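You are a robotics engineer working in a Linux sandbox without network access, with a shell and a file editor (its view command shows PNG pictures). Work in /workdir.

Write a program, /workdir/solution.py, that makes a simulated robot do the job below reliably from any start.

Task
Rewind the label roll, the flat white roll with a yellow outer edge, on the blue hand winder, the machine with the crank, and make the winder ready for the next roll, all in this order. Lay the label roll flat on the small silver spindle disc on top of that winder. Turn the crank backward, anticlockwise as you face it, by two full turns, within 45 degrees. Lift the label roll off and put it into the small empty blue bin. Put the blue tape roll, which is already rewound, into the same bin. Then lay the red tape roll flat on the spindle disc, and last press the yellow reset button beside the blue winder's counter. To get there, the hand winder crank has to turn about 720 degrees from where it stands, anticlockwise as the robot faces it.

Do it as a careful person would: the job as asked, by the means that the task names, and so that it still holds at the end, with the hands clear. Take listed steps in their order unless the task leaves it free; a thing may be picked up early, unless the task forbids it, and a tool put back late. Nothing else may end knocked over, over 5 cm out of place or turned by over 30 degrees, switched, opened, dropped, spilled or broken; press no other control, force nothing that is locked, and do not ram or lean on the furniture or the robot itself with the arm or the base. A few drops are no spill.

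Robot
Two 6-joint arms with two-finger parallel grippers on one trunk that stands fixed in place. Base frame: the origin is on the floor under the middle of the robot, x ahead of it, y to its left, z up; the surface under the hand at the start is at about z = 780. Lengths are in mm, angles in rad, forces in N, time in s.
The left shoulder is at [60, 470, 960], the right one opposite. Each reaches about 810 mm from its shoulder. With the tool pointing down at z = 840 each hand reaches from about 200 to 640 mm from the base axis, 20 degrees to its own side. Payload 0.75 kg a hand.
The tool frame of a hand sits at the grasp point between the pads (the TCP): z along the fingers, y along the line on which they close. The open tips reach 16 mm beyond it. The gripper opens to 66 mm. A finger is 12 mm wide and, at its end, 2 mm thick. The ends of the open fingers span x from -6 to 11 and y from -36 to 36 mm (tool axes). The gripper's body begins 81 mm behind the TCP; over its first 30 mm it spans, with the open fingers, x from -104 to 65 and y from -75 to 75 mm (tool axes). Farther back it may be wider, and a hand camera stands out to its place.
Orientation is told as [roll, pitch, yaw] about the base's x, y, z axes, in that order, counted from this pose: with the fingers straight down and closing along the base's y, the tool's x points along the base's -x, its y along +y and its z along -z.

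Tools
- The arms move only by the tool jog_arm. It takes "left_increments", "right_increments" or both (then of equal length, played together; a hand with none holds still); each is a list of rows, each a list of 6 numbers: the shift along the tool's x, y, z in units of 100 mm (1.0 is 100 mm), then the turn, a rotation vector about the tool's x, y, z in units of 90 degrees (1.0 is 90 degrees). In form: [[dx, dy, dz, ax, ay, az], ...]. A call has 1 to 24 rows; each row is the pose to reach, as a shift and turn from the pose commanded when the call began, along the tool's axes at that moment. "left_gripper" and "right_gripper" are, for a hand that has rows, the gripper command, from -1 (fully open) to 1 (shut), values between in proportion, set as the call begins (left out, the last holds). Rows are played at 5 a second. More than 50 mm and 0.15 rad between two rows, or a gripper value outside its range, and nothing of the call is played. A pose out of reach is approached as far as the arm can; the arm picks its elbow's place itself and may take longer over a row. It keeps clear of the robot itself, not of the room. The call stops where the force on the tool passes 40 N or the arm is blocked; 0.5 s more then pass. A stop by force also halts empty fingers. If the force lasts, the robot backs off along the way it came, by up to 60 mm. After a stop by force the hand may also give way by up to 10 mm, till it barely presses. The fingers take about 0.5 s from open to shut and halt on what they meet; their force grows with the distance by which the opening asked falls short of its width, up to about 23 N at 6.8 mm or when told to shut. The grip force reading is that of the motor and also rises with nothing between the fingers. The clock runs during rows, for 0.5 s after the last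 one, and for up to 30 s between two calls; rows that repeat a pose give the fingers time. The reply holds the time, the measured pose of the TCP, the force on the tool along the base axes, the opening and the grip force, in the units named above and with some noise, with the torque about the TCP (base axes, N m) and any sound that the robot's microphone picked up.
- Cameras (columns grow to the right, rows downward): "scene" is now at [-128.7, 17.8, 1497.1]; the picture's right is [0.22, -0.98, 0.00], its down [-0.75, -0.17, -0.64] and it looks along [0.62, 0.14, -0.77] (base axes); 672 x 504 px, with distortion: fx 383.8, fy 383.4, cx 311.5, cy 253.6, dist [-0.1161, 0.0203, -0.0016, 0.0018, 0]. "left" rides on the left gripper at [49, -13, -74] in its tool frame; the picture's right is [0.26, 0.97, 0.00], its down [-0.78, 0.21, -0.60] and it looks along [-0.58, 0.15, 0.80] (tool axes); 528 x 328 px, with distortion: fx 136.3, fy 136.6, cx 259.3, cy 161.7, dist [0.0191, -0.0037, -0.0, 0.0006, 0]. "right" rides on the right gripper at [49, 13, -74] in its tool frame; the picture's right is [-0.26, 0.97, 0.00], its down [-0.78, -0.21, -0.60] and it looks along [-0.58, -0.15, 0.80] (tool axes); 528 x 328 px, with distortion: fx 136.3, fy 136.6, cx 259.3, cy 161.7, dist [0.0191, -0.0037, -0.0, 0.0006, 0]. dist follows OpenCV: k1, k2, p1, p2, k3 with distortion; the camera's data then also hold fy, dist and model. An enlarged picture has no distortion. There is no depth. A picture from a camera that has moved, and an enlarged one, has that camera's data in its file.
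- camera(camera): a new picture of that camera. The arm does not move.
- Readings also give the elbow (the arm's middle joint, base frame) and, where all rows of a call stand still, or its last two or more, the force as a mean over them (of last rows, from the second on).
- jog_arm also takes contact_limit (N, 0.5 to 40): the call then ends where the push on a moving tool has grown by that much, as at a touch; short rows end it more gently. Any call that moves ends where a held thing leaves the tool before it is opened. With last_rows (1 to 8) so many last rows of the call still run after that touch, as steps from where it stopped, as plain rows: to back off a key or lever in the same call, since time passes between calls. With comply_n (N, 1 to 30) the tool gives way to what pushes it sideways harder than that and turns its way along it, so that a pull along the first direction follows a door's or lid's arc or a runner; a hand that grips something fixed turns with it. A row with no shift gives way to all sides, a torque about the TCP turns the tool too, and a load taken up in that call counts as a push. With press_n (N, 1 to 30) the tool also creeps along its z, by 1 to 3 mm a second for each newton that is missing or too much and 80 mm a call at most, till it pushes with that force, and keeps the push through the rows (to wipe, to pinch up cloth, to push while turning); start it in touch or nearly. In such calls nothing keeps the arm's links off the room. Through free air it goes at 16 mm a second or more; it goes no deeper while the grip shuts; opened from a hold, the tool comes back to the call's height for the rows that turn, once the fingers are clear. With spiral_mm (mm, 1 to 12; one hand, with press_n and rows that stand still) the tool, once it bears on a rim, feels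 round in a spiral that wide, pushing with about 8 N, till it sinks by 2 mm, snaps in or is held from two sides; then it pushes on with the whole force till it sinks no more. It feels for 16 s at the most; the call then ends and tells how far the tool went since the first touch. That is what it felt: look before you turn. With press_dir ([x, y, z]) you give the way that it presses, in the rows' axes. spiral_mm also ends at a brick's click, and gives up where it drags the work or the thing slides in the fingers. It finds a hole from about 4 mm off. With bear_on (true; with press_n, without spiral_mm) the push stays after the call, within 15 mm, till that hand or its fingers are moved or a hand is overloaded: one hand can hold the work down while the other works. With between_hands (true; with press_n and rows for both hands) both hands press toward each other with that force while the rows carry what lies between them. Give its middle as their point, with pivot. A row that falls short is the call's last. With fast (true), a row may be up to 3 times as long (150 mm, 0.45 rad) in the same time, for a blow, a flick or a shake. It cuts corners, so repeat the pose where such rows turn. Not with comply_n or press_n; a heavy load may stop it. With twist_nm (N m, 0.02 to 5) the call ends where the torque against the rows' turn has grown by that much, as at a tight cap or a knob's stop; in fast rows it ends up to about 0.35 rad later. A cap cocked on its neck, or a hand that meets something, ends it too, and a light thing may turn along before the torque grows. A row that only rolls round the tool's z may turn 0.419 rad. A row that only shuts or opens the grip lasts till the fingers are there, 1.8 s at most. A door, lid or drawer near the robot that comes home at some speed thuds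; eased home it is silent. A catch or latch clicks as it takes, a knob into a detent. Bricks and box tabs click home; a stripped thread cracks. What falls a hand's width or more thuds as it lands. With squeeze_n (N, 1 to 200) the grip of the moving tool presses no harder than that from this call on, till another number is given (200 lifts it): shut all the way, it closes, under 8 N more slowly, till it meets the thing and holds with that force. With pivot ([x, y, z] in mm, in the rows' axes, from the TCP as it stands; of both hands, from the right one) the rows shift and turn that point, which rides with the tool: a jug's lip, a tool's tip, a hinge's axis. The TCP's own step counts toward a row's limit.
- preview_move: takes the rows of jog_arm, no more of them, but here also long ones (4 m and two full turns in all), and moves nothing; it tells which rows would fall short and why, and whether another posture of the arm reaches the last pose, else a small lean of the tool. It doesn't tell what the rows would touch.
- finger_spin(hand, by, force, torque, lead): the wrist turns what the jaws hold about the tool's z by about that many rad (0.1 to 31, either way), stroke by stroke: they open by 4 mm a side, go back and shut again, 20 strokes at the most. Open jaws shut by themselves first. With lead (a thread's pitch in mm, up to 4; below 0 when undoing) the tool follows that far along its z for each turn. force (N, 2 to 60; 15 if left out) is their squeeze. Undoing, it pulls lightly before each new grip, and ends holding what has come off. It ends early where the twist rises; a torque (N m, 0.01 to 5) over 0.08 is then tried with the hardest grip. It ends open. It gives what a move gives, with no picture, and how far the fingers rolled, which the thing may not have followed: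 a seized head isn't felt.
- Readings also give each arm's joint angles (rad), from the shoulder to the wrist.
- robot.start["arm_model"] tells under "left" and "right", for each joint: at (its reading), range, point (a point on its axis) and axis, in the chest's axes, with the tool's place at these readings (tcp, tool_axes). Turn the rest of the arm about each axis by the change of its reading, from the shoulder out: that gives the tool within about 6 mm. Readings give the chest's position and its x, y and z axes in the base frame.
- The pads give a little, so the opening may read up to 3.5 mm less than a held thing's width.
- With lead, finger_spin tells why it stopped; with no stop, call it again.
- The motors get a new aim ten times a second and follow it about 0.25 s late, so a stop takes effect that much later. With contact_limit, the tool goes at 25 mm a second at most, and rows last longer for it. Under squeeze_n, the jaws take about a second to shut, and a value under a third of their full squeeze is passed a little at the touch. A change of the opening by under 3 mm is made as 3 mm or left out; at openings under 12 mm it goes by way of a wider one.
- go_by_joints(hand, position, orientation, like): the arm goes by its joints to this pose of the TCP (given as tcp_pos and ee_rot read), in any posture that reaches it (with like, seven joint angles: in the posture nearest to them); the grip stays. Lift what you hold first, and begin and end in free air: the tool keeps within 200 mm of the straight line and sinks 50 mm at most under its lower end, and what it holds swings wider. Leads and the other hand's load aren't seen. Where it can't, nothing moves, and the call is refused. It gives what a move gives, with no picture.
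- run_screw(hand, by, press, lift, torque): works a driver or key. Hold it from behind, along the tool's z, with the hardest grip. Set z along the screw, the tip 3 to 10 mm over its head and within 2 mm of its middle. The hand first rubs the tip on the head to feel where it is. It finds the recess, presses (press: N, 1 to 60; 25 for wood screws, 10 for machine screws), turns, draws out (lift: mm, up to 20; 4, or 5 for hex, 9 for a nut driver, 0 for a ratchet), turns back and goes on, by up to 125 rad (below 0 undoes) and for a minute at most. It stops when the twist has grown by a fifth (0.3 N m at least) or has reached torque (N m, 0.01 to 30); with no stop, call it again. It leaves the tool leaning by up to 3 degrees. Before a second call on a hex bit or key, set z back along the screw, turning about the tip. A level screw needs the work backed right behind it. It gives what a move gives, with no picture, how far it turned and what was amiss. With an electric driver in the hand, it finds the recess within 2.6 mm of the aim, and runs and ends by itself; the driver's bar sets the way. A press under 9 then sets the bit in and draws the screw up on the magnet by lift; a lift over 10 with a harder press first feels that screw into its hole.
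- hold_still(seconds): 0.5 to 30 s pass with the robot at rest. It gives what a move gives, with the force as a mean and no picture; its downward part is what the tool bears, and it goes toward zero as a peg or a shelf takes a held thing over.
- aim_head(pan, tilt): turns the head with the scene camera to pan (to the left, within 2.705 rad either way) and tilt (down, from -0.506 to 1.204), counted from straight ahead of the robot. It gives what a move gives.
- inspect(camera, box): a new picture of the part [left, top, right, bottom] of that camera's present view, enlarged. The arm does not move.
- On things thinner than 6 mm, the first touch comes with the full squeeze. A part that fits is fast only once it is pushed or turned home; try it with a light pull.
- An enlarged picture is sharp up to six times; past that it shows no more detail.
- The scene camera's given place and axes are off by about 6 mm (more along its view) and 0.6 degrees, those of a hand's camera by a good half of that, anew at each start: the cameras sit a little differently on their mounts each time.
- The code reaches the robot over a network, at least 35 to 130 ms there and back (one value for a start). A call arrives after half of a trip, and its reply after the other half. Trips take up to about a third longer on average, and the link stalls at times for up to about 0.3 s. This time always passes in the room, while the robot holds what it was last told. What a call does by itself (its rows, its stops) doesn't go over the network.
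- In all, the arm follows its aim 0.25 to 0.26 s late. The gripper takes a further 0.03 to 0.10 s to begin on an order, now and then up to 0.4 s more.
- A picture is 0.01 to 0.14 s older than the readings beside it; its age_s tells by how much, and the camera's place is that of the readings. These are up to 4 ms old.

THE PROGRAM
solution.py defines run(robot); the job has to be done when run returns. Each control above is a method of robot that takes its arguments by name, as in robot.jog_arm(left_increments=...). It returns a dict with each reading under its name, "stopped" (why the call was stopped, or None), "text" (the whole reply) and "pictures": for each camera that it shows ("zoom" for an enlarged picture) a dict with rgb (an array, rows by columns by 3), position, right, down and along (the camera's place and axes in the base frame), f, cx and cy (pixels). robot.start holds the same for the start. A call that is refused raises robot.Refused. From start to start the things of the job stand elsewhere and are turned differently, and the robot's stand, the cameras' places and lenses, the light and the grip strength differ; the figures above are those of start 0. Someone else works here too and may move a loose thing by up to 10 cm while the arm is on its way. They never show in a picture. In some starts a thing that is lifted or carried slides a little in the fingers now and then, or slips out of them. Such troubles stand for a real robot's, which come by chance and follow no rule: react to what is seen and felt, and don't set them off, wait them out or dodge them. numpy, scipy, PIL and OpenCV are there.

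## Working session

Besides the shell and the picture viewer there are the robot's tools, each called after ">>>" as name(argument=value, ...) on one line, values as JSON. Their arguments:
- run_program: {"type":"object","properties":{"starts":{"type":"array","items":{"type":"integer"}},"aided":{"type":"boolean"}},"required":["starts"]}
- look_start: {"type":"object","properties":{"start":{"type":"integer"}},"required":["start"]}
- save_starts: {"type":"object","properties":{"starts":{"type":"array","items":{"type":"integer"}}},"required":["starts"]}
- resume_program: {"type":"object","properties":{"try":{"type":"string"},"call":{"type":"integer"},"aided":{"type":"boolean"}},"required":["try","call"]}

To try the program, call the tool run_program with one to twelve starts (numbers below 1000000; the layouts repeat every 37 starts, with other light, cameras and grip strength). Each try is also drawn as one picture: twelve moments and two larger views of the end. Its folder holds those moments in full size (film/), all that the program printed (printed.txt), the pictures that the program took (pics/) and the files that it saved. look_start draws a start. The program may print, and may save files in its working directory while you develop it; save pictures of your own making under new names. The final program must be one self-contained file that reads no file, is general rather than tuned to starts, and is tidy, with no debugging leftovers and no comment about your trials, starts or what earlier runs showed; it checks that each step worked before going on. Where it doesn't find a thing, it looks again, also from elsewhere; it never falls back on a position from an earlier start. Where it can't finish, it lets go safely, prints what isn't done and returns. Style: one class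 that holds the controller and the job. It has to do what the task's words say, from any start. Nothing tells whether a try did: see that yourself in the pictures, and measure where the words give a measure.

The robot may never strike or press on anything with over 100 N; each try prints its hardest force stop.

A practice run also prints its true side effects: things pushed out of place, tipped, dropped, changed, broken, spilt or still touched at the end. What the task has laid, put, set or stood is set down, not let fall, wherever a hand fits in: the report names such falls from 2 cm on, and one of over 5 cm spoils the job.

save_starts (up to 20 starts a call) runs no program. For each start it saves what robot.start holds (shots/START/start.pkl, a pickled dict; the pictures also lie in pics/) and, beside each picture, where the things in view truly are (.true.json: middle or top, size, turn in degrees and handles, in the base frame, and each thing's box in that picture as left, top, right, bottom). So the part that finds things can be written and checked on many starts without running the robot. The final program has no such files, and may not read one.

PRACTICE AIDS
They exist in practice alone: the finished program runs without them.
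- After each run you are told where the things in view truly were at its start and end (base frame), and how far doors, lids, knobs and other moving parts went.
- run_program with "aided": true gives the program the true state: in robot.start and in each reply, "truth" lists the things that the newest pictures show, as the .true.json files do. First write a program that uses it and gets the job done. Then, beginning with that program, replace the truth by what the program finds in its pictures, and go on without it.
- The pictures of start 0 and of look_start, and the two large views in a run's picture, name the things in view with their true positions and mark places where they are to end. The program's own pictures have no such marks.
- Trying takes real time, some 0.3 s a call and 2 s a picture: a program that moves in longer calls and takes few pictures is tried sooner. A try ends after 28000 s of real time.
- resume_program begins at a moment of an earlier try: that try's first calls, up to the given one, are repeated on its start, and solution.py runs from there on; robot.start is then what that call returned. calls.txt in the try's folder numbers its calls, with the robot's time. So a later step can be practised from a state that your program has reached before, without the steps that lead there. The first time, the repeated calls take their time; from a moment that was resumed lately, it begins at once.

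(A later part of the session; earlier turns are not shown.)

View /workdir/v/a.png

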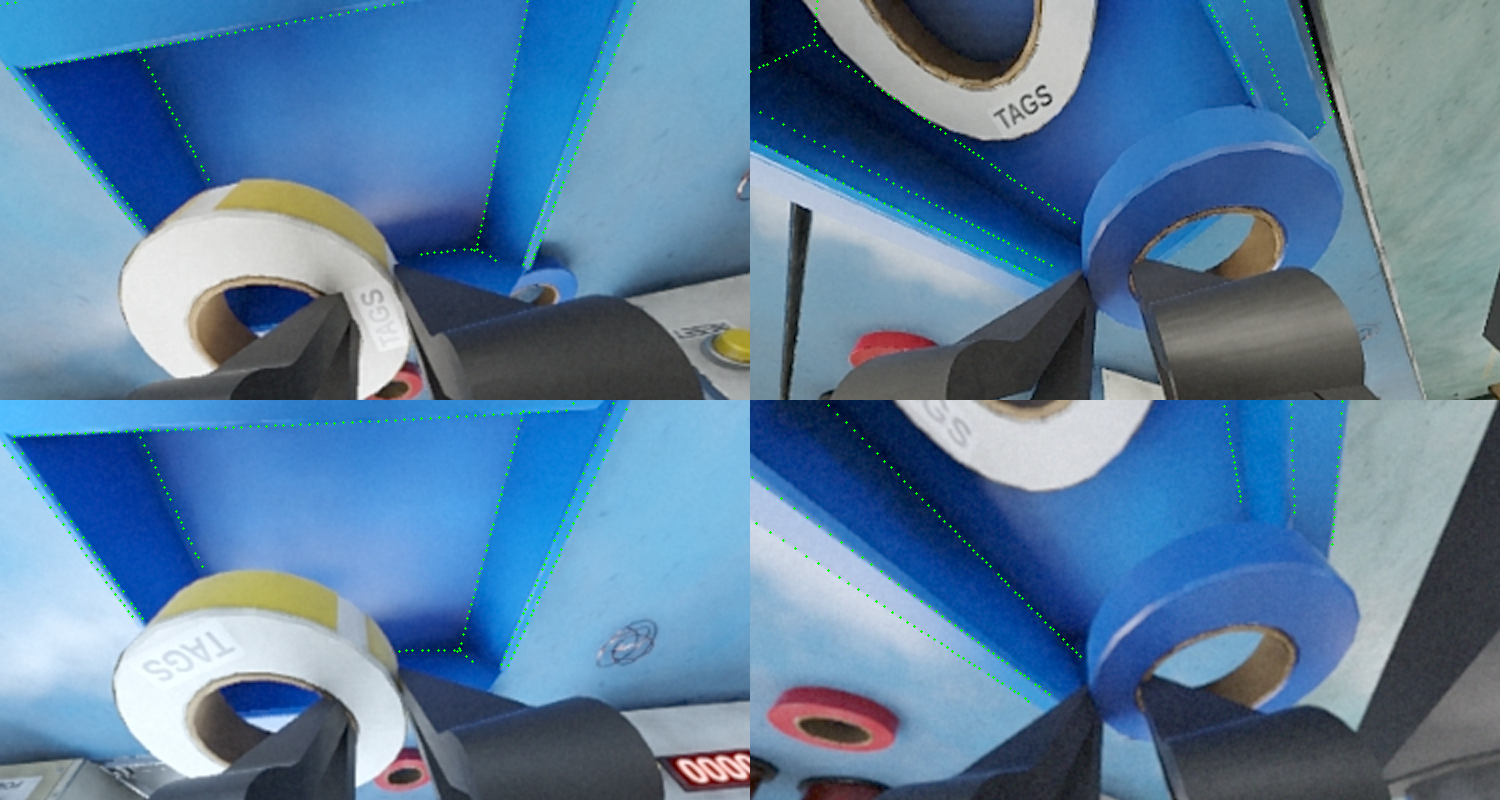

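```bash
cd /workdir && wc -l job.py && sed -n 1,420p job.py
```

```text
1397 job.py
"""Rewind the label roll on the hand winder and make the winder ready for the next roll.

Things are found by fitting 3D edge and colour models to the scene camera's pictures. The same
models, seen by a hand's camera, tell where that hand truly is. Lengths are in mm, angles in rad.
"""
from collections import namedtuple
from functools import partial

import cv2
import numpy as np
from scipy.spatial.transform import Rotation

Pose = namedtuple("Pose", "p R")
Solid = namedtuple("Solid", "p R half bore")  # a box, or with a bore a tube along its z
Model = namedtuple("Model", "edges probes")  # rows of (point, tangent) and of (point, colour)
Roll = namedtuple("Roll", "radius core hole height colour depth")  # depth: of the fingertips
Load = namedtuple("Load", "hand name grip")  # grip: the tool's pose in the roll's frame

X, Y, Z = np.eye(3)
DEG = np.pi / 180
TABLE = 780.0
STEP = 2.5  # between the points of a model's edge
BLUE, BLUISH, RED, YELLOW, BROWN, PALE, DARK = range(7)

# The arms.
HANDS = ("left", "right")
FINGERS_DOWN = np.diag([-1.0, 1.0, -1.0])
UPPER_ARM, FOREARM, WRIST, ELBOW_OFFSET = 305.9, 300.0, 199.7, 0.1974
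REACH, FULL_STRETCH = 597.0, 603.5  # of the wrist, from the shoulder
SAG = np.array([0.0, -21.8, -7.3, 0.0, -2.0, 0.0]) / 1000  # aim less reading, at each joint
FRICTION = np.array([3.2, 18.8, 8.0, 3.4, 5.0, 3.0]) / 1000  # half of each joint's dead band
FULL_GAP = 66.0
TIP = np.array([8.4, 0.0, 16.3])  # the fingertips' lowest corner when the tool tilts forward
NOSE = np.array([-6.0, 0.0, 17.0])  # and their foremost corner
# Rows of z, least and greatest x, least and greatest y; y counts outward from the pad.
FINGER = np.array([(-81, -22, 16, 10, 28), (-48, -23, 28, 5, 31), (-22, -14, 17, 2, 17),
                   (0, -6.5, 12, 0, 8), (16.3, -1.5, 8.4, 0, 2)])
FINGER_EDGES = (((16.6, 16.9, -22), (8.4, 1.5, 16.3)),
                ((8.4, 0, 16.3), (-1.2, 0, 16.3), (-20, 4.5, -40)))
HAND_BOXES = (((-38, 20), np.arange(-75, 76, 15), (-81, -111)),  # finger rail
              ((32, 44, 54, 65), (-24, -8, 8, 24), (-72, -92)),  # hand camera
              ((-55, -70, -88, -106), (-22, 0, 22), (-81, -125)),  # camera bracket
              ((-28, 28), (-30, 30), (-130, -155, -180, -205, -230)))  # wrist

ROLLS = {"label roll": Roll(47.6, 30.0, 27.0, 26.0, YELLOW, 17.0),
         "blue tape roll": Roll(39.6, 25.0, 21.8, 19.0, BLUISH, 13.5),
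         "red tape roll": Roll(39.6, 25.0, 21.8, 19.0, RED, 13.5)}
END_PLACES = {"label roll": "bin", "blue tape roll": "bin", "red tape roll": "disc"}
LYING = np.array([4, 4, 1.5, 2 * DEG, 2 * DEG, 0])  # the doubt about a flat roll's first guess

# The winder, counted from the table under the crank's hub; x leads into the machine.
HUB = np.array([0.0, 0.0, 85.0])
CRANK_RADIUS, HANDLE_RADIUS, HANDLE_END, HANDLE_ROOT = 55.0, 9.2, -95.0, -30.0
ARM_PLACE, ARM_RADIUS = -23.5, 6.3
DISC, DISC_RADIUS, PIN_HEIGHT = np.array([111.0, 0.0, 164.0]), 35.0, 28.0
BUTTON, BUTTON_RADIUS, BUTTON_TRAVEL = np.array([-19.0, -225.0, 80.0]), 11.5, 6.0
BARE_PANEL = ((0,), (-80, -50, 45), (30, 70, 110))
HOUSING = ((1, 216), (-260, 80), (0, 150))
BENCH = ((-300, 330), (-700, 250))
KEEP_OUT = (((85, 200), (-215, -145), (360, 430)),  # pulley
            ((175, 197), (-211, -189), (150, 430)),  # its post
            ((195, 340), (-500, -280), (0, 100)),  # wire spools
            ((-65, 340), (240, 800), (0, 280)),  # the machine to the left
            ((-25, 340), (-1200, -730), (0, 260)),  # the machine to the right
            ((0, 140), (-740, -630), (0, 45)))  # its tray

# The bin, counted from the table under its middle; x leads to its low front.
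BIN_FLOOR, BIN_HEIGHT = 5.0, 70.0

# Planning.
GRIPS = [(hand, tilt * DEG, side) for hand in HANDS for tilt in (2, 12, 22, 30, 38, 46) for side in (1, -1)]
YAWS = np.arange(0, 360, 10) * DEG
HOVER = 50.0  # above a grip, from where the hand looks and goes straight down
RELAY_COST, TOO_COSTLY = 6.0, 200.0
LOOKOUTS = (("right", -170, -430), ("left", -190, -130), ("left", -130, 150))  # from the winder
CRANK_TILT, CRANK_GRIP, CRANK_GAP, CRANK_BACK = 27 * DEG, -76.0, 46.0, 35.0


class Retry(Exception):
    """A step went wrong and can be tried again after a new look."""


# ---------------------------------------------------------------------------------- geometry

def unit(v):
    return v / np.maximum(np.linalg.norm(v, axis=-1, keepdims=True), 1e-9)


def turn(vector):
    return Rotation.from_rotvec(vector).as_matrix()


def turn_of(R):
    return Rotation.from_matrix(R).as_rotvec()


def about(axis, angle):
    return turn(np.multiply.outer(angle, axis))


def align(a, b):
    """The least turn that takes the direction a to b."""
    return turn(unit(np.cross(a, b)) * np.arccos(np.clip(a @ b, -1, 1)))


def tool_axes(yaw, tilt):
    """Fingers closing level, and tilted forward from straight down in the direction yaw."""
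    return about(Z, yaw) @ about(Y, -tilt) @ FINGERS_DOWN


def to_base(frame, points):
    return points @ frame.R.T + frame.p


def to_local(frame, points):
    return (points - frame.p) @ frame.R


def compose(a, b):
    """The pose b, given in the frame a (or in many), in a's own outer frame."""
    return Pose(a.p + a.R @ b.p, a.R @ b.R)


def inverse(a):
    return Pose(-a.p @ a.R, a.R.T)


def raised(pose, height):
    return Pose(pose.p + height * Z, pose.R)


def lean_of(pose):
    return np.arccos(min(abs(pose.R[2, 2]), 1.0))


def spread(poses, points):
    """The points as they lie in each of many poses."""
    return points @ np.swapaxes(poses.R, -1, -2) + poses.p[..., None, :]


def excess(value, limit, scale):
    return (np.maximum(value - limit, 0) / scale) ** 2


def grid(*axes):
    return np.stack(np.meshgrid(*axes, indexing="ij"), -1).reshape(-1, len(axes)).astype(float)


def box(frame, xs, ys, zs):
    low, high = np.sort([xs, ys, zs], axis=1).T
    return Solid(to_base(frame, (low + high) / 2), frame.R, (high - low) / 2, None)


def tube(a, b, radius, bore=0.0):
    half = np.array([radius, radius, np.linalg.norm(b - a) / 2])
    return Solid((a + b) / 2, align(Z, unit(b - a)), half, bore)


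def clearance(points, solids, cap=40.0):
    """The signed distance from each point to the nearest solid, up to cap."""
    flat = points.reshape(-1, 3)
    nearest = np.full(len(flat), cap)
    low, high = flat.min(0, initial=np.inf), flat.max(0, initial=-np.inf)
    for solid in solids:
        extent = np.abs(solid.R) @ solid.half + cap
        if (solid.p - extent > high).any() or (solid.p + extent < low).any():
            continue
        near = np.flatnonzero((np.abs(flat - solid.p) < extent).all(1))
        q = np.abs(to_local(solid, flat[near]))
        if solid.bore is None:
            q = q - solid.half
        else:
            r = np.hypot(q[:, 0], q[:, 1])
            radial = np.maximum(r - solid.half[0], solid.bore - r) if solid.bore else r - solid.half[0]
            q = np.stack([radial, q[:, 2] - solid.half[2]], 1)
        distance = np.linalg.norm(np.maximum(q, 0), axis=1) + np.minimum(q.max(1), 0)
        nearest[near] = np.minimum(nearest[near], distance)
    return nearest.reshape(points.shape[:-1])


# ------------------------------------------------------------------------------------ models

def circle(centre, radius, count=None, axis=Z):
    count = count or round(2 * np.pi * radius / STEP)
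    a = (np.arange(count) + 0.5) * 2 * np.pi / count
    R = align(Z, axis)
    out, along = np.c_[np.cos(a), np.sin(a), 0 * a], np.c_[-np.sin(a), np.cos(a), 0 * a]
    return np.hstack([centre + radius * out @ R.T, along @ R.T])


def polyline(corners):
    corners, rows = np.array(corners, float), []
    for a, b in zip(corners, corners[1:]):
        count = max(1, round(np.linalg.norm(b - a) / STEP))
        points = a + np.outer((np.arange(count) + 0.5) / count, b - a)
        rows.append(np.hstack([points, np.tile(unit(b - a), (count, 1))]))
    return np.vstack(rows)


def panel(x, ys, zs):
    return polyline([(x, ys[i], zs[j]) for i, j in ((0, 0), (1, 0), (1, 1), (0, 1), (0, 0))])


def flanks(a, b, radius_a, radius_b, eye):
    """The two outlines of a cylinder or cone from a to b, as seen from eye."""
    axis = unit(b - a)
    view = eye - a - axis * ((eye - a) @ axis)
    cos = min(radius_a / max(np.linalg.norm(view), 1e-6), 0.9)
    outs = [cos * unit(view) + s * np.sqrt(1 - cos ** 2) * unit(np.cross(axis, view)) for s in (1, -1)]
    return np.vstack([polyline([a + radius_a * out, b + radius_b * out]) for out in outs])


def painted(points, colour):
    return np.c_[points[:, :3], np.full(len(points), colour)]


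def roll_solid(roll, pose):
    return Solid(pose.p, pose.R, np.array([roll.radius, roll.radius, roll.height / 2]), roll.hole)


def roll_model(roll, eye):
    top = Z * roll.height / 2 * (1 if eye[2] >= 0 else -1)
    edges = [circle(top, roll.radius), circle(top, roll.core), circle(top, roll.hole),
             circle(-top, roll.radius), circle(-top, roll.hole),
             flanks(-top, top, roll.radius, roll.radius, eye)]
    face = PALE if roll.colour == YELLOW else roll.colour
    outer, inner = circle(0.2 * top, roll.radius, 48), circle(0.4 * top, roll.hole, 36)
    toward = unit(eye * [1, 1, 0])
    probes = [painted(outer[outer[:, :3] @ toward > 0.5 * roll.radius], roll.colour),
              painted(inner[inner[:, :3] @ toward < -0.3 * roll.hole], BROWN),
              painted(circle(top, (roll.radius + roll.core) / 2, 14), face)]
    return Model(np.vstack(edges), np.vstack(probes))


def bin_solids(pose):
    solids = [box(pose, (-100, -96), (-69, 69), (0, BIN_HEIGHT))]
    for s in (1, -1):
        solids += [box(pose, (-100, 76), (64 * s, 69 * s), (0, 62)),
                   box(pose, (76, 99), (64 * s, 69 * s), (20, 47)),
                   box(pose, (-100, 68), (61 * s, 73 * s), (64, BIN_HEIGHT))]
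    front = Pose(to_base(pose, np.array([77.0, 0, BIN_FLOOR])), pose.R @ about(Y, 0.48))
    return solids + [box(front, (0, 4), (-69, 69), (0, 41))]


def bin_model():
    edges = [polyline([(x, -y, z), (x, y, z)]) for x, y, z in (
        (-100, 73, 70), (-96, 61, 70), (100, 70, 40), (95, 64, 40), (-96, 64, 5), (77, 64, 5))]
    probes = [grid([-98], np.arange(-50, 51, 20), [25, 50]), grid([88], np.arange(-50, 51, 20), [22])]
    for s in (1, -1):
        lines = ([(-100, 73, 70), (68, 73, 70), (68, 61, 70), (-96, 61, 70)],
                 [(68, 68, 66), (100, 68, 40), (79, 69, 0), (-100, 69, 0), (-100, 69, 64)],
                 [(95, 64, 40), (77, 64, 5), (-96, 64, 5), (-96, 64, 62)])
        edges += [polyline(np.array(line) * [1, s, 1]) for line in lines]
        probes.append(grid(np.arange(-80, 61, 20), [66 * s], [25, 48]))
    return Model(np.vstack(edges), painted(np.vstack(probes), BLUE))


def handle_place(angle):
    """The crank handle's axis; the angle counts anticlockwise from the top."""
    return HUB + CRANK_RADIUS * np.array([0, np.sin(angle), np.cos(angle)])


def crank_tubes(angle):
    handle = handle_place(angle)
    return ((handle + HANDLE_END * X, handle + HANDLE_ROOT * X, HANDLE_RADIUS),
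            (HUB + ARM_PLACE * X, handle + ARM_PLACE * X, ARM_RADIUS))


def crank_model(angle, eye):
    tubes = crank_tubes(angle)
    edges = [circle(tubes[0][0], HANDLE_RADIUS, axis=X)] + [flanks(a, b, r, r, eye) for a, b, r in tubes]
    return Model(np.vstack(edges), painted(circle(tubes[0][0], HANDLE_RADIUS / 2, 8, X), DARK))


def winder_model(eye):
    (front, back), (right, left), (_, top) = HOUSING
    edges = [panel(0, (-250, 70), (10, 140)), panel(0, (-200, 20), (124, 136)),
             panel(-4, (-194, -106), (66, 102)), circle(HUB - 14 * X, 13.5, axis=X),
             circle(BUTTON, BUTTON_RADIUS, axis=X), circle(BUTTON + 11 * X, 14.5, axis=X),
             flanks(BUTTON, BUTTON + 11 * X, BUTTON_RADIUS, BUTTON_RADIUS, eye),
             polyline([(front, left, 0), (front, left, top), (back, left, top), (back, right, top),
                       (front, right, top), (front, right, 0)]),
             polyline([(front, left, top), (front, right, top)]),
             circle(DISC, DISC_RADIUS), circle(DISC - 12 * Z, DISC_RADIUS),
             flanks(DISC, DISC + PIN_HEIGHT * Z, 5.8, 3.0, eye), circle(np.array([107.0, -170, top + 3]), 70)]
    probes = [painted(grid([-4], np.arange(-180, -119, 12), [74, 95]), RED),
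              painted(circle(BUTTON, 5, 8, X), YELLOW), painted(circle(DISC, 20, 8), PALE),
              painted(grid(*BARE_PANEL), PALE)]
    return Model(np.vstack(edges), np.vstack(probes))


def placed(model, pose):
    edges, probes = model
    return Model(np.hstack([to_base(pose, edges[:, :3]), edges[:, 3:] @ pose.R.T]),
                 np.c_[to_base(pose, probes[:, :3]), probes[:, 3]])


def joined(*models):
    return Model(*(np.vstack(parts) for parts in zip(*models)))


def finger_points(gap):
    """Points along the edges of each of the two fingers."""
    zs = np.linspace(FINGER[0, 0], FINGER[-1, 0], 11)
    sections = np.stack([np.interp(zs, FINGER[:, 0], column) for column in FINGER.T], 1)
    points = np.vstack([sections[:, [i, j, 0]] for i in (1, 2) for j in (3, 4)])
    return np.stack([(points + Y * gap / 2) * [1, s, 1] for s in (1, -1)])


def finger_model(gap):
    edges = np.vstack([polyline(np.array(line) + Y * gap / 2) for line in FINGER_EDGES])
    return Model(np.vstack([edges, edges * [1, -1, 1, 1, -1, 1]]), np.zeros((0, 4)))


def hand_points(gap):
    return np.vstack([*finger_points(gap), *(grid(*axes) for axes in HAND_BOXES)])


def wall_grip(roll, tilt, side):
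    """The tool's pose in a roll's frame, with one finger in the hole and one outside."""
    R = tool_axes(0.0, tilt)
    return Pose(np.array([0, side * ((roll.radius + roll.hole) / 2 - 1),
                          roll.height / 2 - roll.depth - (R @ TIP)[2]]), R)


def open_gap(roll):
    return roll.radius - roll.hole + 18


# ------------------------------------------------------------------------------------ the job

class WinderJob:
    """The controller of both arms, their sight and planning, and the steps of the job."""

    def __init__(self, robot):
        self.robot = robot
        self.reply = robot.start
        self.random = np.random.default_rng(0)
        chest = np.array(robot.start["chest position"])
        self.shoulder = {h: chest + robot.start["arm_model"][h]["point"][1] for h in HANDS}
        self.aim = {h: self.reading(h) for h in HANDS}  # the commanded pose
        self.trim = {h: np.zeros(6) for h in HANDS}  # learnt part of the joints' sag
        self.shift = {h: np.zeros(3) for h in HANDS}  # true place less the read one
        self.twist = {h: np.eye(3) for h in HANDS}  # true axes in the read ones
        self.mount = {h: Pose(np.zeros(3), np.eye(3)) for h in HANDS}  # error of a camera's place
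        self.white = np.ones(3)  # the colour in which the scene camera shows the winder's panel
        self.load = None
        self.pan = self.overview = self.winder = self.bin = None
        self.surveyed = None  # the reply after which the bench was last surveyed
        self.crank = 0.0  # anticlockwise from the top, with its full turns
        self.crank_goal = None
        self.rolls = {}
        self.litter = []

    # -------------------------------------------------------------------------------- motion

    def reading(self, hand):
        R = Rotation.from_euler("xyz", self.reply[hand + "_ee_rot"]).as_matrix() @ FINGERS_DOWN
        return Pose(np.array(self.reply[hand + "_tcp_pos"], float), R)

    def pose(self, hand):
        """Where the tool truly is, as far as its camera has shown."""
        p, R = self.reading(hand)
        return Pose(p + self.shift[hand], R @ self.twist[hand])

    def as_read(self, hand, pose):
        return Pose(pose.p - self.shift[hand], pose.R @ self.twist[hand].T)

    def gap(self, hand):
        return self.reply[hand + "_opening"]

    def joints(self, hand, pose):
        """The joint angles, elbow up, of one pose or many, and the wrist's reach."""
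        w = pose.p - WRIST * pose.R[..., 2] - self.shoulder[hand]
        reach = np.linalg.norm(w, axis=-1)
        d = np.clip(reach, 100, FULL_STRETCH)
        waist = np.arctan2(w[..., 1], w[..., 0])
        lift = np.arccos((UPPER_ARM ** 2 + d ** 2 - FOREARM ** 2) / (2 * UPPER_ARM * d))
        shoulder = np.arccos(w[..., 2] / reach) - lift - ELBOW_OFFSET
        bend = np.arccos((d ** 2 - UPPER_ARM ** 2 - FOREARM ** 2) / (2 * UPPER_ARM * FOREARM))
        elbow = bend + ELBOW_OFFSET
        M = np.swapaxes(about(Z, waist) @ about(Y, shoulder + elbow), -1, -2) @ pose.R
        wrist = [np.arctan2(M[..., 1, 2], M[..., 0, 2]), np.arccos(np.clip(M[..., 2, 2], -1, 1)),
                 np.arctan2(M[..., 2, 1], -M[..., 2, 0])]
        return np.stack([waist, shoulder, elbow, *wrist], -1), reach

    def forward(self, hand, q):
        q = np.moveaxis(q, -1, 0)
        upper = about(Z, q[0]) @ about(Y, q[1] + ELBOW_OFFSET)
        fore = about(Z, q[0]) @ about(Y, q[1] + q[2])
        R = fore @ about(Z, q[3]) @ about(Y, q[4]) @ about(Z, q[5])
        p = UPPER_ARM * upper[..., 2] + FOREARM * fore[..., 2] + WRIST * R[..., 2]
        return Pose(self.shoulder[hand] + p, R)

    def joints_now(self, hand):
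        return self.joints(hand, self.reading(hand))[0]

    def joints_for(self, hand, pose):
        return self.joints(hand, self.as_read(hand, pose))[0]

    def row_counts(self, hand, path, step):
        """How many rows each leg of a joint path needs at step mm a row."""
        p, R = self.forward(hand, path)
        turns = np.linalg.norm(turn_of(np.swapaxes(R[:-1], 1, 2) @ R[1:]), axis=1)
        turns = np.maximum(turns, np.abs(np.diff(path, axis=0)).max(1) / 1.3)
        return np.maximum(np.linalg.norm(np.diff(p, axis=0), axis=1) / step,
                          turns / min(0.11, step / 130))

    def jog(self, hand, rows, **options):
        self.reply = self.robot.jog_arm(**{hand + "_increments": np.asarray(rows).tolist()}, **options)
        if self.reply["stopped"]:
            self.aim[hand], self.trim[hand] = self.reading(hand), np.zeros(6)
            raise Retry(self.reply["stopped"])

    def follow(self, hand, path, step, free=True):
        """Runs a joint path, aiming each joint ahead by its sag and its friction."""
        now = self.joints_now(hand)
        path = np.vstack([now, path])
        along = np.r_[0, np.cumsum(self.row_counts(hand, path, step) + 1e-6)]
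        marks = np.linspace(0, along[-1], int(np.ceil(along[-1])) + 1)
```

```bash
cd /workdir && sed -n 420,900p job.py
```

```text
        marks = np.linspace(0, along[-1], int(np.ceil(along[-1])) + 1)
        path = np.stack([np.interp(marks, along, column) for column in path.T], 1)
        aims = [self.joints(hand, self.aim[hand])[0]]
        bias = SAG + self.trim[hand]
        slack = np.clip((aims[0] - now - bias) / FRICTION, -1, 1)
        for before, q in zip(path, path[1:]):
            slack = np.clip(slack + (q - before) / 0.001, -1, 1)
            aim = q + bias + FRICTION * slack
            count = int(np.ceil(self.row_counts(hand, np.array([aims[-1], aim]), 42)[0] / 1.1 + 1e-6))
            aims += list(np.linspace(aims[-1], aim, count + 1)[1:])
        for first in range(1, len(aims), 24):
            p, R = self.forward(hand, np.array(aims[first:first + 24]))
            start = self.aim[hand]
            self.jog(hand, np.hstack([to_local(start, p) / 100, turn_of(start.R.T @ R) / (np.pi / 2)]))
            self.aim[hand] = Pose(p[-1], R[-1])
        if free:
            error = (path[-1] - self.joints_now(hand)) * (np.abs(slack) == 1)
            self.trim[hand] = np.clip(self.trim[hand] + 0.5 * error, -0.04, 0.04)

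    def line(self, hand, start, end):
        """The joint path of a straight move between two true poses."""
        t = np.linspace(0, 1, 9)[1:, None]
        poses = Pose(start.p + t * (end.p - start.p), start.R @ turn(t * turn_of(start.R.T @ end.R)))
        return self.joints_for(hand, poses)

    def reach_for(self, hand, pose):
        return self.joints(hand, self.as_read(hand, pose))[1]

    def move(self, hand, goal, step=15.0, within=None, free=True):
        """Moves straight to a true pose; with a tolerance, corrects till it is there."""
        if within and self.reach_for(hand, goal) > FULL_STRETCH:
            raise Retry(f"the {hand} arm is too short for this way")
        for _ in range(4):
            self.follow(hand, self.line(hand, self.pose(hand), goal), step, free)
            error = np.linalg.norm(self.pose(hand).p - goal.p)
            if within is None or error < within:
                return
        if error > 7:
            raise Retry(f"the {hand} hand does not get where it should")

    def move_by(self, hand, offset, **options):
        p, R = self.pose(hand)
        self.move(hand, Pose(p + offset, R), **options)

    def set_gap(self, hand, gap):
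        command = float(np.clip(1 - 2 * gap / FULL_GAP, -1, 1))
        self.jog(hand, np.zeros((1, 6)), **{hand + "_gripper": command})

    def within_reach(self, hand, pose):
        """The pose, drawn back toward the shoulder as far as the arm's length demands."""
        back = unit((self.shoulder[hand] - pose.p) * [1, 1, 0])
        p = pose.p + np.arange(0, 300, 5)[:, None] * back
        return Pose(p[np.argmax(self.reach_for(hand, Pose(p, pose.R)) < REACH)], pose.R)

    def travel(self, hand, goal):
        """Goes up, across and down to a pose, as low as leaves the hand and its load clear."""
        start, solids, outline, best = self.pose(hand), self.solids(), self.outline(hand), None
        for height in np.arange(TABLE + 60, TABLE + 341, 20):
            for draw_back in (0, 60, 140):
                ends = []
                for end in (start, goal):
                    back = unit((self.shoulder[hand] - end.p) * [1, 1, 0])
                    far = np.linalg.norm((end.p - self.shoulder[hand])[:2]) > 380
                    p = end.p + Z * max(0, height - end.p[2]) + back * draw_back * far
                    ends.append(self.within_reach(hand, Pose(p, end.R)))
                legs = [self.line(hand, start, ends[0]),
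                        np.linspace(*(self.joints_for(hand, end) for end in ends), 30)[1:],
                        self.line(hand, ends[1], goal)]
                path = np.vstack([self.joints_now(hand), *legs])
                p, R = self.forward(hand, path)
                poses = Pose(p + self.shift[hand], R @ self.twist[hand])
                points = spread(poses, outline)
                room = np.minimum(clearance(points, solids, 45), points[..., 2] - TABLE).min(1)
                off_ends = np.minimum(room[0] + 0.3 * np.linalg.norm(p - p[0], axis=1),
                                      room[-1] + 0.3 * np.linalg.norm(p - p[-1], axis=1))
                short = np.maximum(np.minimum(35, off_ends) - room, 0).max()
                cost = short ** 2 + np.linalg.norm(np.diff(p, axis=0), axis=1).sum() / 20
                if best is None or cost < best[0]:
                    best = cost, path[1:]
        self.follow(hand, best[1], 32)

    def holds(self, hand):
        return self.load is not None and self.load.hand == hand

    def outline(self, hand):
        """Points of a hand and its load, in the tool's frame."""
        points = hand_points(self.gap(hand))
        if not self.holds(hand):
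            return points
        roll = ROLLS[self.load.name]
        rims = np.vstack([circle(-Z * roll.height / 2, r, 24)[:, :3] for r in (roll.radius, roll.hole)])
        return np.vstack([points, to_local(self.load.grip, rims)])

    def park(self, hand):
        """Takes a hand out of the scene camera's way; a held roll stays level and over the bench."""
        side = np.sign(self.shoulder[hand][1])
        if self.holds(hand):
            place = Pose(self.shoulder[hand] + [370, -50 * side, -90], about(Z, -0.1 * side))
            self.travel(hand, compose(place, self.load.grip))
            return
        goal = Pose(self.shoulder[hand] + [260, 30 * side, 40], tool_axes(0.1 * side, 15 * DEG))
        if np.linalg.norm(self.pose(hand).p - goal.p) > 60:
            self.travel(hand, goal)
            self.restate_aim(hand, self.as_read(hand, goal))

    def restate_aim(self, hand, pose):
        """A move by the joints, after which the commanded pose is known exactly."""
        angles = Rotation.from_matrix(pose.R @ FINGERS_DOWN).as_euler("xyz")
        try:
            self.reply = self.robot.go_by_joints(hand=hand, position=pose.p.tolist(),
                                                 orientation=angles.tolist(),
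                                                 like=self.reply[hand + "_joint angles"])
        except self.robot.Refused:
            return
        self.aim[hand] = self.reading(hand) if self.reply["stopped"] else pose
        self.trim[hand] = np.zeros(6)

    # ------------------------------------------------------------------------------ pictures

    def picture(self, camera, region=None):
        """A picture with its edge and colour maps; a hand's is placed where the hand truly is."""
        if region is None:
            reply = self.robot.camera(camera=camera)
        else:
            reply = self.robot.inspect(camera=camera, box=[int(round(v)) for v in region])
        shot = dict(reply["pictures"]["zoom" if region is not None else camera])
        frame = Pose(np.array(shot["position"], float),
                     np.stack([shot["right"], shot["down"], shot["along"]], 1))
        shot["mask"] = np.ones(shot["rgb"].shape[:2], np.float32)
        shot["frame"], white = frame, self.white
        if camera in HANDS:
            read, true = self.reading(camera), self.pose(camera)
            shot["frame"] = compose(compose(true, self.mount[camera]), compose(inverse(read), frame))
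            for finger in finger_points(self.gap(camera)):
                self.blank(shot, to_base(true, finger))
            white = np.median(shot["rgb"][shot["mask"] == 0], 0) + 10  # the fingers are grey
        self.add_maps(shot, white)
        return shot

    @staticmethod
    def add_maps(shot, white):
        rgb = (shot["rgb"] * (white.mean() / white / 255)).astype(np.float32)
        shot["tone"] = cv2.GaussianBlur(np.sqrt(rgb), (0, 0), 0.8)
        gx, gy = (cv2.Sobel(shot["tone"], cv2.CV_32F, i, 1 - i) / 8 for i in (1, 0))
        power = (gx * gx + gy * gy).sum(2)
        floor = 0.010 ** 2 + 5 * np.median(power)
        shot["edges"] = np.dstack([(gx * gx - gy * gy).sum(2), (2 * gx * gy).sum(2)]) / (
            power + floor)[..., None]
        r, g, b = np.moveaxis(cv2.GaussianBlur(rgb, (0, 0), 0.8) + 0.02, 2, 0)
        high, low = np.maximum(np.maximum(r, g), b), np.minimum(np.minimum(r, g), b)
        blue, red = (b - np.maximum(r, g)) / b, (r - np.maximum(g, b)) / r
        ramps = {BLUE: (blue, 0.3, 0.55), BLUISH: (blue, -0.02, 0.25), RED: (red, 0.02, 0.3),
                 YELLOW: ((np.minimum(r, g) - b) / high, 0.25, 0.55),
                 BROWN: (np.minimum((r - b) / (r + b), g / r - 0.5), -0.08, 0.08),
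                 PALE: (np.minimum(low / high, high + 0.4), 0.65, 0.85),
                 DARK: (np.minimum(low / high, 1.05 - high), 0.5, 0.75)}
        rivals = (BLUISH, RED)  # glare pales both, so each also counts against the other
        shot["colours"] = {colour: np.clip((v - a) / (z - a), -0.7 * (colour in rivals), 1)
                           for colour, (v, a, z) in ramps.items()}

    @staticmethod
    def project(shot, points):
        q = to_local(shot["frame"], points)
        depth = np.maximum(q[..., 2], 1.0)
        x, y = np.clip(q[..., 0] / depth, -9, 9), np.clip(q[..., 1] / depth, -9, 9)
        if "dist" in shot:
            k1, k2, p1, p2, k3 = shot["dist"]
            r2 = np.minimum(x * x + y * y, 2 * (shot["cx"] / shot["f"]) ** 2)
            k = 1 + r2 * (k1 + r2 * (k2 + r2 * k3))
            x, y = (x * k + 2 * p1 * x * y + p2 * (r2 + 2 * x * x),
                    y * k + 2 * p2 * x * y + p1 * (r2 + 2 * y * y))
        return np.stack([shot["f"] * x + shot["cx"], shot.get("fy", shot["f"]) * y + shot["cy"]], -1)

    @staticmethod
    def sample(image, pixels):
        """The image's values at a 2D array of pixels, and zero outside it."""
        return cv2.remap(image, pixels.astype(np.float32), None, cv2.INTER_LINEAR)

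    def blank(self, shot, points):
        """Marks what lies behind a convex body as not to be used."""
        pixels = np.clip(self.project(shot, points), -2000, 2000).astype(np.int32)
        hull = cv2.convexHull(pixels)
        cv2.fillConvexPoly(shot["mask"], hull, 0)
        cv2.polylines(shot["mask"], [hull], True, 0, 7)

    def zoom(self, points):
        """An enlarged scene picture that holds all these points."""
        height, width = self.overview["rgb"].shape[:2]
        pixels = self.project(self.overview, points)
        low, high = pixels.min(0) - 6, pixels.max(0) + 6
        size = np.array([width, height]) * np.clip(((high - low) / [width, height]).max(), 1 / 5, 1)
        corner = np.clip((low + high - size) / 2, 0, [width, height] - size)
        return self.picture("scene", np.r_[corner, corner + size])

    @staticmethod
    def hidden(shot, points, solids):
        """Which points lie behind one of the solids."""
        eye, steps = shot["frame"].p, np.arange(2, 260, 2.5)
        rays = points[:, None] + unit(eye - points)[:, None] * steps[:, None]
        before_eye = steps < np.linalg.norm(eye - points, axis=1)[:, None]
        return ((clearance(rays, solids, 1.0) < -0.9) & before_eye).any(1)

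    def visible(self, shot, model, solids):
        """The part of a model that shows in a picture, its edge points spaced evenly there."""
        def shown(rows):
            if len(rows):
                rows = rows[self.sample(shot["mask"], self.project(shot, rows[:, :3])[None])[0] > 0.9]
            return rows[~self.hidden(shot, rows[:, :3], solids)]

        edges = shown(model.edges)
        ends = [self.project(shot, edges[:, :3] + along * edges[:, 3:]) for along in (0, STEP)]
        lengths = np.linalg.norm(ends[1] - ends[0], axis=1)
        marks = np.floor(np.cumsum(lengths) / max(2.5, lengths.sum() / 280))
        return Model(edges[np.diff(marks, prepend=0) > 0], shown(model.probes))

    def match(self, shot, model, pivot, moves, blur=0.0):
        """How well edges and colours fit, for each of the model's shifts and turns about pivot."""
        edges = shot["edges"] * shot["mask"][..., None]
        if blur:
            edges = cv2.GaussianBlur(edges, (0, 0), blur) * np.sqrt(1 + (blur / 1.5) ** 2)
        scores = []
        for part in np.array_split(moves, 1 + len(moves) // 1500):
            Rt, centre = np.swapaxes(turn(part[:, 3:]), 1, 2), pivot + part[:, None, :3]
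            points = (model.edges[:, :3] - pivot) @ Rt + centre
            pixels = self.project(shot, points)
            t = self.project(shot, points + model.edges[:, 3:] @ Rt) - pixels
            a, b = np.moveaxis(self.sample(edges, pixels), -1, 0)
            tx, ty = t[..., 0], t[..., 1]
            agree = (a * (ty * ty - tx * tx) - b * 2 * tx * ty) / (tx * tx + ty * ty + 1e-9)
            colour, wanted = np.ones(len(part)), np.unique(model.probes[:, 3]).astype(int)
            for k in wanted:
                probes = (model.probes[model.probes[:, 3] == k, :3] - pivot) @ Rt + centre
                share = self.sample(shot["colours"][k], self.project(shot, probes)).mean(1)
                colour *= (0.03 + 0.97 * np.maximum(share, 0)) ** (1 / len(wanted))
            scores.append(np.c_[agree.mean(1), colour])
        return np.vstack(scores)

    def search(self, shot, model, pivot, moves, jitter, weight=np.zeros((6, 6))):
        """Breeds the best of the tried moves, ever finer; weight holds the moves near zero."""
        distance = np.median(np.linalg.norm(model.edges[:, :3] - shot["frame"].p, axis=1))
        for scale in (1.0, 0.7, 0.45, 0.3, 0.15):
            blur = min(0.5 * scale * jitter[:3].max() * shot["f"] / distance, 5.0)
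            score = self.match(shot, model, pivot, moves, blur) @ [1, 0.6]
            best = moves[np.argsort(0.006 * ((moves @ weight) * moves).sum(1) - score)[:60]]
            young = np.repeat(best, 16, 0)
            moves = np.vstack([best, young + self.random.normal(size=young.shape) * jitter * scale * 0.7])
        return best[0]

    def refine(self, shot, model, pivot, move, weight):
        """Draws the model onto the nearest edges; gives the move and its covariance."""
        def moved(m, points):
            return self.project(shot, (points - pivot) @ turn(m[3:]).T + pivot + m[:3])

        points, index = model.edges[:, :3], np.arange(len(model.edges))
        steps = np.diag([0.05] * 3 + [0.0005] * 3)
        for width in (4.0, 3.0, 2.0, 2.0):
            pixels = moved(move, points)
            normal = unit(moved(move, points + model.edges[:, 3:]) - pixels)[:, ::-1] * [1, -1]
            offsets = np.arange(-width - 1, width + 1.1, 0.5)
            tones = self.sample(shot["tone"], pixels[:, None] + offsets[:, None] * normal[:, None])
            slope = np.linalg.norm(tones[:, 2:] - tones[:, :-2], axis=2)
            before, here, after = slope[:, :-2], slope[:, 1:-1], slope[:, 2:]
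            merit = ((here >= before) & (here > after) & (here > 0.015)) * np.sqrt(here) * np.exp(
                -0.5 * (offsets[2:-2] / width) ** 2)
            k = merit.argmax(1)
            a, b, c = before[index, k], here[index, k], after[index, k]
            found = offsets[k + 2] + 0.25 * (a - c) / np.minimum(a - 2 * b + c, -1e-9)
            target = pixels + found[:, None] * normal
            for _ in range(3):
                errors = [((moved(move + d, points) - target) * normal).sum(1) for d in (0, *steps)]
                J = (np.array(errors[1:]) - errors[0]).T / np.diag(steps)
                trust = (merit.max(1) > 0) / (1 + (errors[0] / (width / 2.5)) ** 2) ** 2
                information = J.T @ (J * trust[:, None]) + weight
                move = move - np.linalg.solve(information, J.T @ (trust * errors[0]) + weight @ move)
        return move, np.linalg.inv(information)

    def locate(self, shot, build, pose, doubt, others=(), wide=True):
        """Fits one thing near a pose; gives its pose and how well its edges and colours fit.

        build(pose, eye) gives the thing's model, in the base frame, and its solids.
        """
        doubt = np.maximum(doubt, 1e-4)
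        weight, eye, move = np.diag(doubt ** -2.0), shot["frame"].p, np.zeros(6)
        for stage in ("search", "refine", "judge")[0 if wide else 1:]:
            now = Pose(pose.p + move[:3], turn(move[3:]) @ pose.R)
            model, solids = build(now, eye)
            model = self.visible(shot, model, [*solids, *others])
            if len(model.edges) < 20:
                return now, np.zeros(2)
            if stage == "judge":
                return now, self.match(shot, model, now.p, np.zeros((1, 6)))[0]
            back = turn(-move[3:])
            model = placed(model, Pose(pose.p - back @ now.p, back))
            if stage == "search":
                moves = self.random.normal(size=(2500, 6)) * doubt
                move = self.search(shot, model, pose.p, moves, doubt / 2, weight)
            else:
                move = self.refine(shot, model, pose.p, move, weight)[0]

    # ------------------------------------------------------------------------------ the room

    @staticmethod
    def roll_builder(name):
        roll = ROLLS[name]
        return lambda pose, eye: (placed(roll_model(roll, to_local(pose, eye)), pose),
                                  [roll_solid(roll, pose)])

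    @staticmethod
    def build_bin(pose, eye):
        return placed(bin_model(), pose), bin_solids(pose)

    def build_winder(self, pose, eye, crank=None):
        """The winder; with the crank's angle, the crank is a part of its model."""
        model = winder_model(to_local(pose, eye))
        if crank is not None:
            model = joined(model, crank_model(crank, to_local(pose, eye)))
        return placed(model, pose), self.winder_solids(pose, crank)

    def winder_solids(self, pose, crank=None):
        tubes = ((DISC - 12 * Z, DISC, DISC_RADIUS), (DISC, DISC + PIN_HEIGHT * Z, 3.5),
                 (BUTTON, BUTTON * [0, 1, 1], BUTTON_RADIUS), (HUB - 14 * X, HUB, 13.5),
                 *crank_tubes(self.crank if crank is None else crank))
        return [box(pose, *HOUSING)] + [tube(to_base(pose, a), to_base(pose, b), r) for a, b, r in tubes]

    def solids(self, but=None):
        """All that the hands must keep clear of, the table aside."""
        solids = [box(Pose(np.zeros(3), np.eye(3)), (-300, 170), (-700, 700), (600, 835))]  # own deck
        if self.winder:
            solids += self.winder_solids(self.winder) + [box(self.winder, *b) for b in KEEP_OUT]
        if self.bin:
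            solids += bin_solids(self.bin)
        solids += [roll_solid(ROLLS[name], pose) for name, pose in self.rolls.items() if name != but]
        return solids + self.litter

    def sweep(self, shot, model, places, yaws=(0.0,), count=3, apart=45.0):
        """The best few distinct poses for an upright model among these places."""
        rows = grid(np.arange(len(places)), yaws)
        moves = np.c_[places[rows[:, 0].astype(int)], np.outer(rows[:, 1], Z)]
        distance = np.linalg.norm(places.mean(0) - shot["frame"].p)
        model = Model(model.edges[::1 + len(model.edges) // 150], model.probes)
        score = self.match(shot, model, np.zeros(3), moves, 3.0 * shot["f"] / distance) @ [1, 1]
        poses = []
        for _ in range(count):
            best = moves[score.argmax()]
            poses.append(Pose(best[:3], turn(best[3:])))
            near = np.linalg.norm(moves[:, :3] - best[:3], axis=1) < apart
            score[near & (np.cos(moves[:, 5] - best[5]) > 0.5)] = -9
        return poses

    def find_winder(self):
        shot = self.overview
        model = winder_model(shot["frame"].p - [600, 300, TABLE])
        places = grid(np.arange(400, 800, 8), np.arange(-100, 600, 8), [TABLE])
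        guesses = self.sweep(shot, model, places, np.arange(-24, 25, 8) * DEG, 2)
        doubt = np.array([8, 8, 0, 0, 0, 4 * DEG])
        pose, score = max((self.locate(shot, self.build_winder, guess, doubt) for guess in guesses),
                          key=lambda fit: fit[1].sum())
        close = self.zoom(to_base(pose, grid((-100, 220), (-260, 80), (0, 200))))
        pose, score = self.locate(close, self.build_winder, pose, doubt / 2)
        if score[0] < 0.35 or score[1] < 0.4:
            return None
        pixels = self.project(close, to_base(pose, grid(*BARE_PANEL)))
        self.white = np.median(self.sample(close["rgb"], pixels[None])[0], 0) + 10
        return pose

    def find_bin(self, shot):
        places = to_base(self.winder, grid(*(np.arange(a, b, 10) for a, b in BENCH), [0]))
        blue = cv2.GaussianBlur(shot["colours"][BLUE], (0, 0), shot["f"] / 25)
        blue = self.sample(blue, self.project(shot, places + 35 * Z)[None])[0]
        model = bin_model()
        guesses = self.sweep(shot, Model(model.edges[model.edges[:, 2] > 38], model.probes),
                             places[np.argsort(-blue)[:500]], np.arange(0, 360, 8) * DEG, 3)
        doubt = np.array([7, 7, 0, 0, 0, 4 * DEG])
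        fits = [self.locate(shot, self.build_bin, guess, doubt) for guess in guesses]
        first = max(fits, key=lambda fit: fit[1].prod())[0]
        fits += [self.locate(shot, self.build_bin, compose(first, Pose(x * X, about(Z, np.pi))), doubt)
                 for x in (-30, 0, 30)]
        pose, score = max(fits, key=lambda fit: fit[1] @ [1, 0.3])
        return pose if score[0] > 0.35 and score[1] > 0.4 else None

    def in_bin(self, p):
        x, y, z = np.moveaxis(to_local(self.bin, p), -1, 0)
        return (-96 < x) & (x < 90) & (np.abs(y) < 62) & (z < BIN_HEIGHT)

    def resting_places(self, roll):
        """Where the middle of a roll may be when it lies flat: bench, bin, winder and disc."""
        bench = to_base(self.winder, grid(*(np.arange(a, b, 6) for a, b in BENCH), [0]))
        bench = bench[clearance(bench + 10 * Z, [box(self.winder, *HOUSING)]) > 30]
        bench[self.in_bin(bench), 2] += BIN_FLOOR
        top = grid(*(np.arange(a, b, 6) for a, b in HOUSING[:2]), [HOUSING[2][1] + 1])
        top[np.linalg.norm((top - DISC)[:, :2], axis=1) < DISC_RADIUS, 2] = DISC[2]
        places = np.vstack([bench, to_base(self.winder, top)]) + Z * roll.height / 2
        taken = [roll_solid(ROLLS[name], pose)._replace(bore=0.0) for name, pose in self.rolls.items()]
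        return places[clearance(places, taken + [box(self.winder, *b) for b in KEEP_OUT]) > 10]

    def find_roll(self, shot, name, places, doubt, guesses=(), count=4):
        """The best pose of a roll near one of these places or guesses, and how well it fits."""
        build = self.roll_builder(name)
        middle = Pose(places.mean(0), np.eye(3))
        model, solids = build(middle, shot["frame"].p)
        model = Model(*(rows[~self.hidden(shot, rows[:, :3], solids)] for rows in model))
        model = placed(model, inverse(middle))
        guesses = [*guesses, *self.sweep(shot, model, places, count=count)]
        fits = [self.locate(shot, build, guess, doubt, self.screens()) for guess in guesses]
        pose, score = max(fits, key=lambda fit: fit[1].prod())
        return pose, score[0] * (score[1] > 0.3)

    def screens(self):
        """What a roll can be hidden behind."""
        return self.winder_solids(self.winder) + bin_solids(self.bin)

    def hidden_share(self, name, pose):
        """How much of a roll at this pose the scene camera cannot see."""
        rim = to_base(pose, circle(np.zeros(3), ROLLS[name].radius, 24)[:, :3])
        return self.hidden(self.overview, rim, self.screens()).mean()

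    def find_litter(self, shot):
        """Small loose things on the bench, seen by their thin dark lines."""
        xs, ys = np.arange(BENCH[0][0] - 10, -10, 2.0), np.arange(*BENCH[1], 2.0)
        places = to_base(self.winder, grid(xs, ys, [4]))
        tone = shot["tone"][..., 1:].mean(2)
        lines = cv2.morphologyEx(tone, cv2.MORPH_BLACKHAT, np.ones((7, 7), np.uint8))
        lines = self.sample(lines, self.project(shot, places).reshape(len(xs), len(ys), 2))
        for straight in ((1, 60), (60, 1)):  # the bench's edge and seam
            wide = cv2.dilate(lines, np.ones((3, 3), np.uint8))
            lines = lines * (cv2.morphologyEx(wide, cv2.MORPH_OPEN, np.ones(straight, np.uint8)) < 0.025)
        marked = np.flatnonzero(lines > 0.035)
        solids = [s._replace(half=s.half + 8, bore=None) for s in self.solids()]
        marked = marked[~self.hidden(shot, places[marked], solids)]
        image = np.zeros(lines.shape, np.uint8)
        image.flat[marked] = 1
        image = cv2.dilate(image, np.ones((5, 5), np.uint8))
        _, _, stats, middles = cv2.connectedComponentsWithStats(image)
        middles = middles[(stats[:, 2:4].min(1) > 12) & (stats[:, 2:4].max(1) < 45)]
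        feet = to_base(self.winder, np.c_[xs[0] + 2 * middles[:, 1], ys[0] + 2 * middles[:, 0],
                                          np.zeros(len(middles))])
        return [tube(foot, foot + 9 * Z, 26) for foot in feet]

    def face(self, pan):
        self.reply = self.robot.aim_head(pan=pan, tilt=0.8)
        self.overview = self.picture("scene")

    def first_found(self, find):
        """Looks from one place after another till find(picture) gives something."""
        for pan in (self.pan - 0.5, self.pan + 0.5):
            self.face(pan)
            found = find(self.overview)
            self.face(self.pan)
            if found:
                return found
        for hand, x, y in LOOKOUTS:
            if not self.holds(hand):
                self.set_gap(hand, FULL_GAP)
                self.travel(hand, compose(self.winder, Pose(np.array([x, y, 190.0]), FINGERS_DOWN)))
                found = find(self.picture(hand))
                self.park(hand)
                if found:
                    return found
        return None

    def survey(self):
        """Parks the hands and finds the bin, the rolls and the litter anew."""
        for hand in HANDS:
            self.park(hand)
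        if self.surveyed is self.reply:
            return
        shot = self.zoom(to_base(self.winder, grid((BENCH[0][0], 230), (-640, 130), (0, 60))))
        found = self.find_bin(shot) or self.first_found(self.find_bin)
        if found is None:
            raise Retry("the bin is not in sight")
        known = {name: compose(compose(found, inverse(self.bin)), pose) if self.in_bin(pose.p) else pose
                 for name, pose in self.rolls.items()}
        self.bin, self.rolls = found, {}
        for name, roll in ROLLS.items():
            if self.load and self.load.name == name:
                continue
            last = [known[name]] if name in known else []
            pose, merit = self.find_roll(shot, name, self.resting_places(roll), LYING, last)
            screened = last and (self.in_bin(last[0].p) or self.hidden_share(name, last[0]) > 0.3)
            if merit > (0.6 if screened else 0.5):
                self.rolls[name] = pose
```

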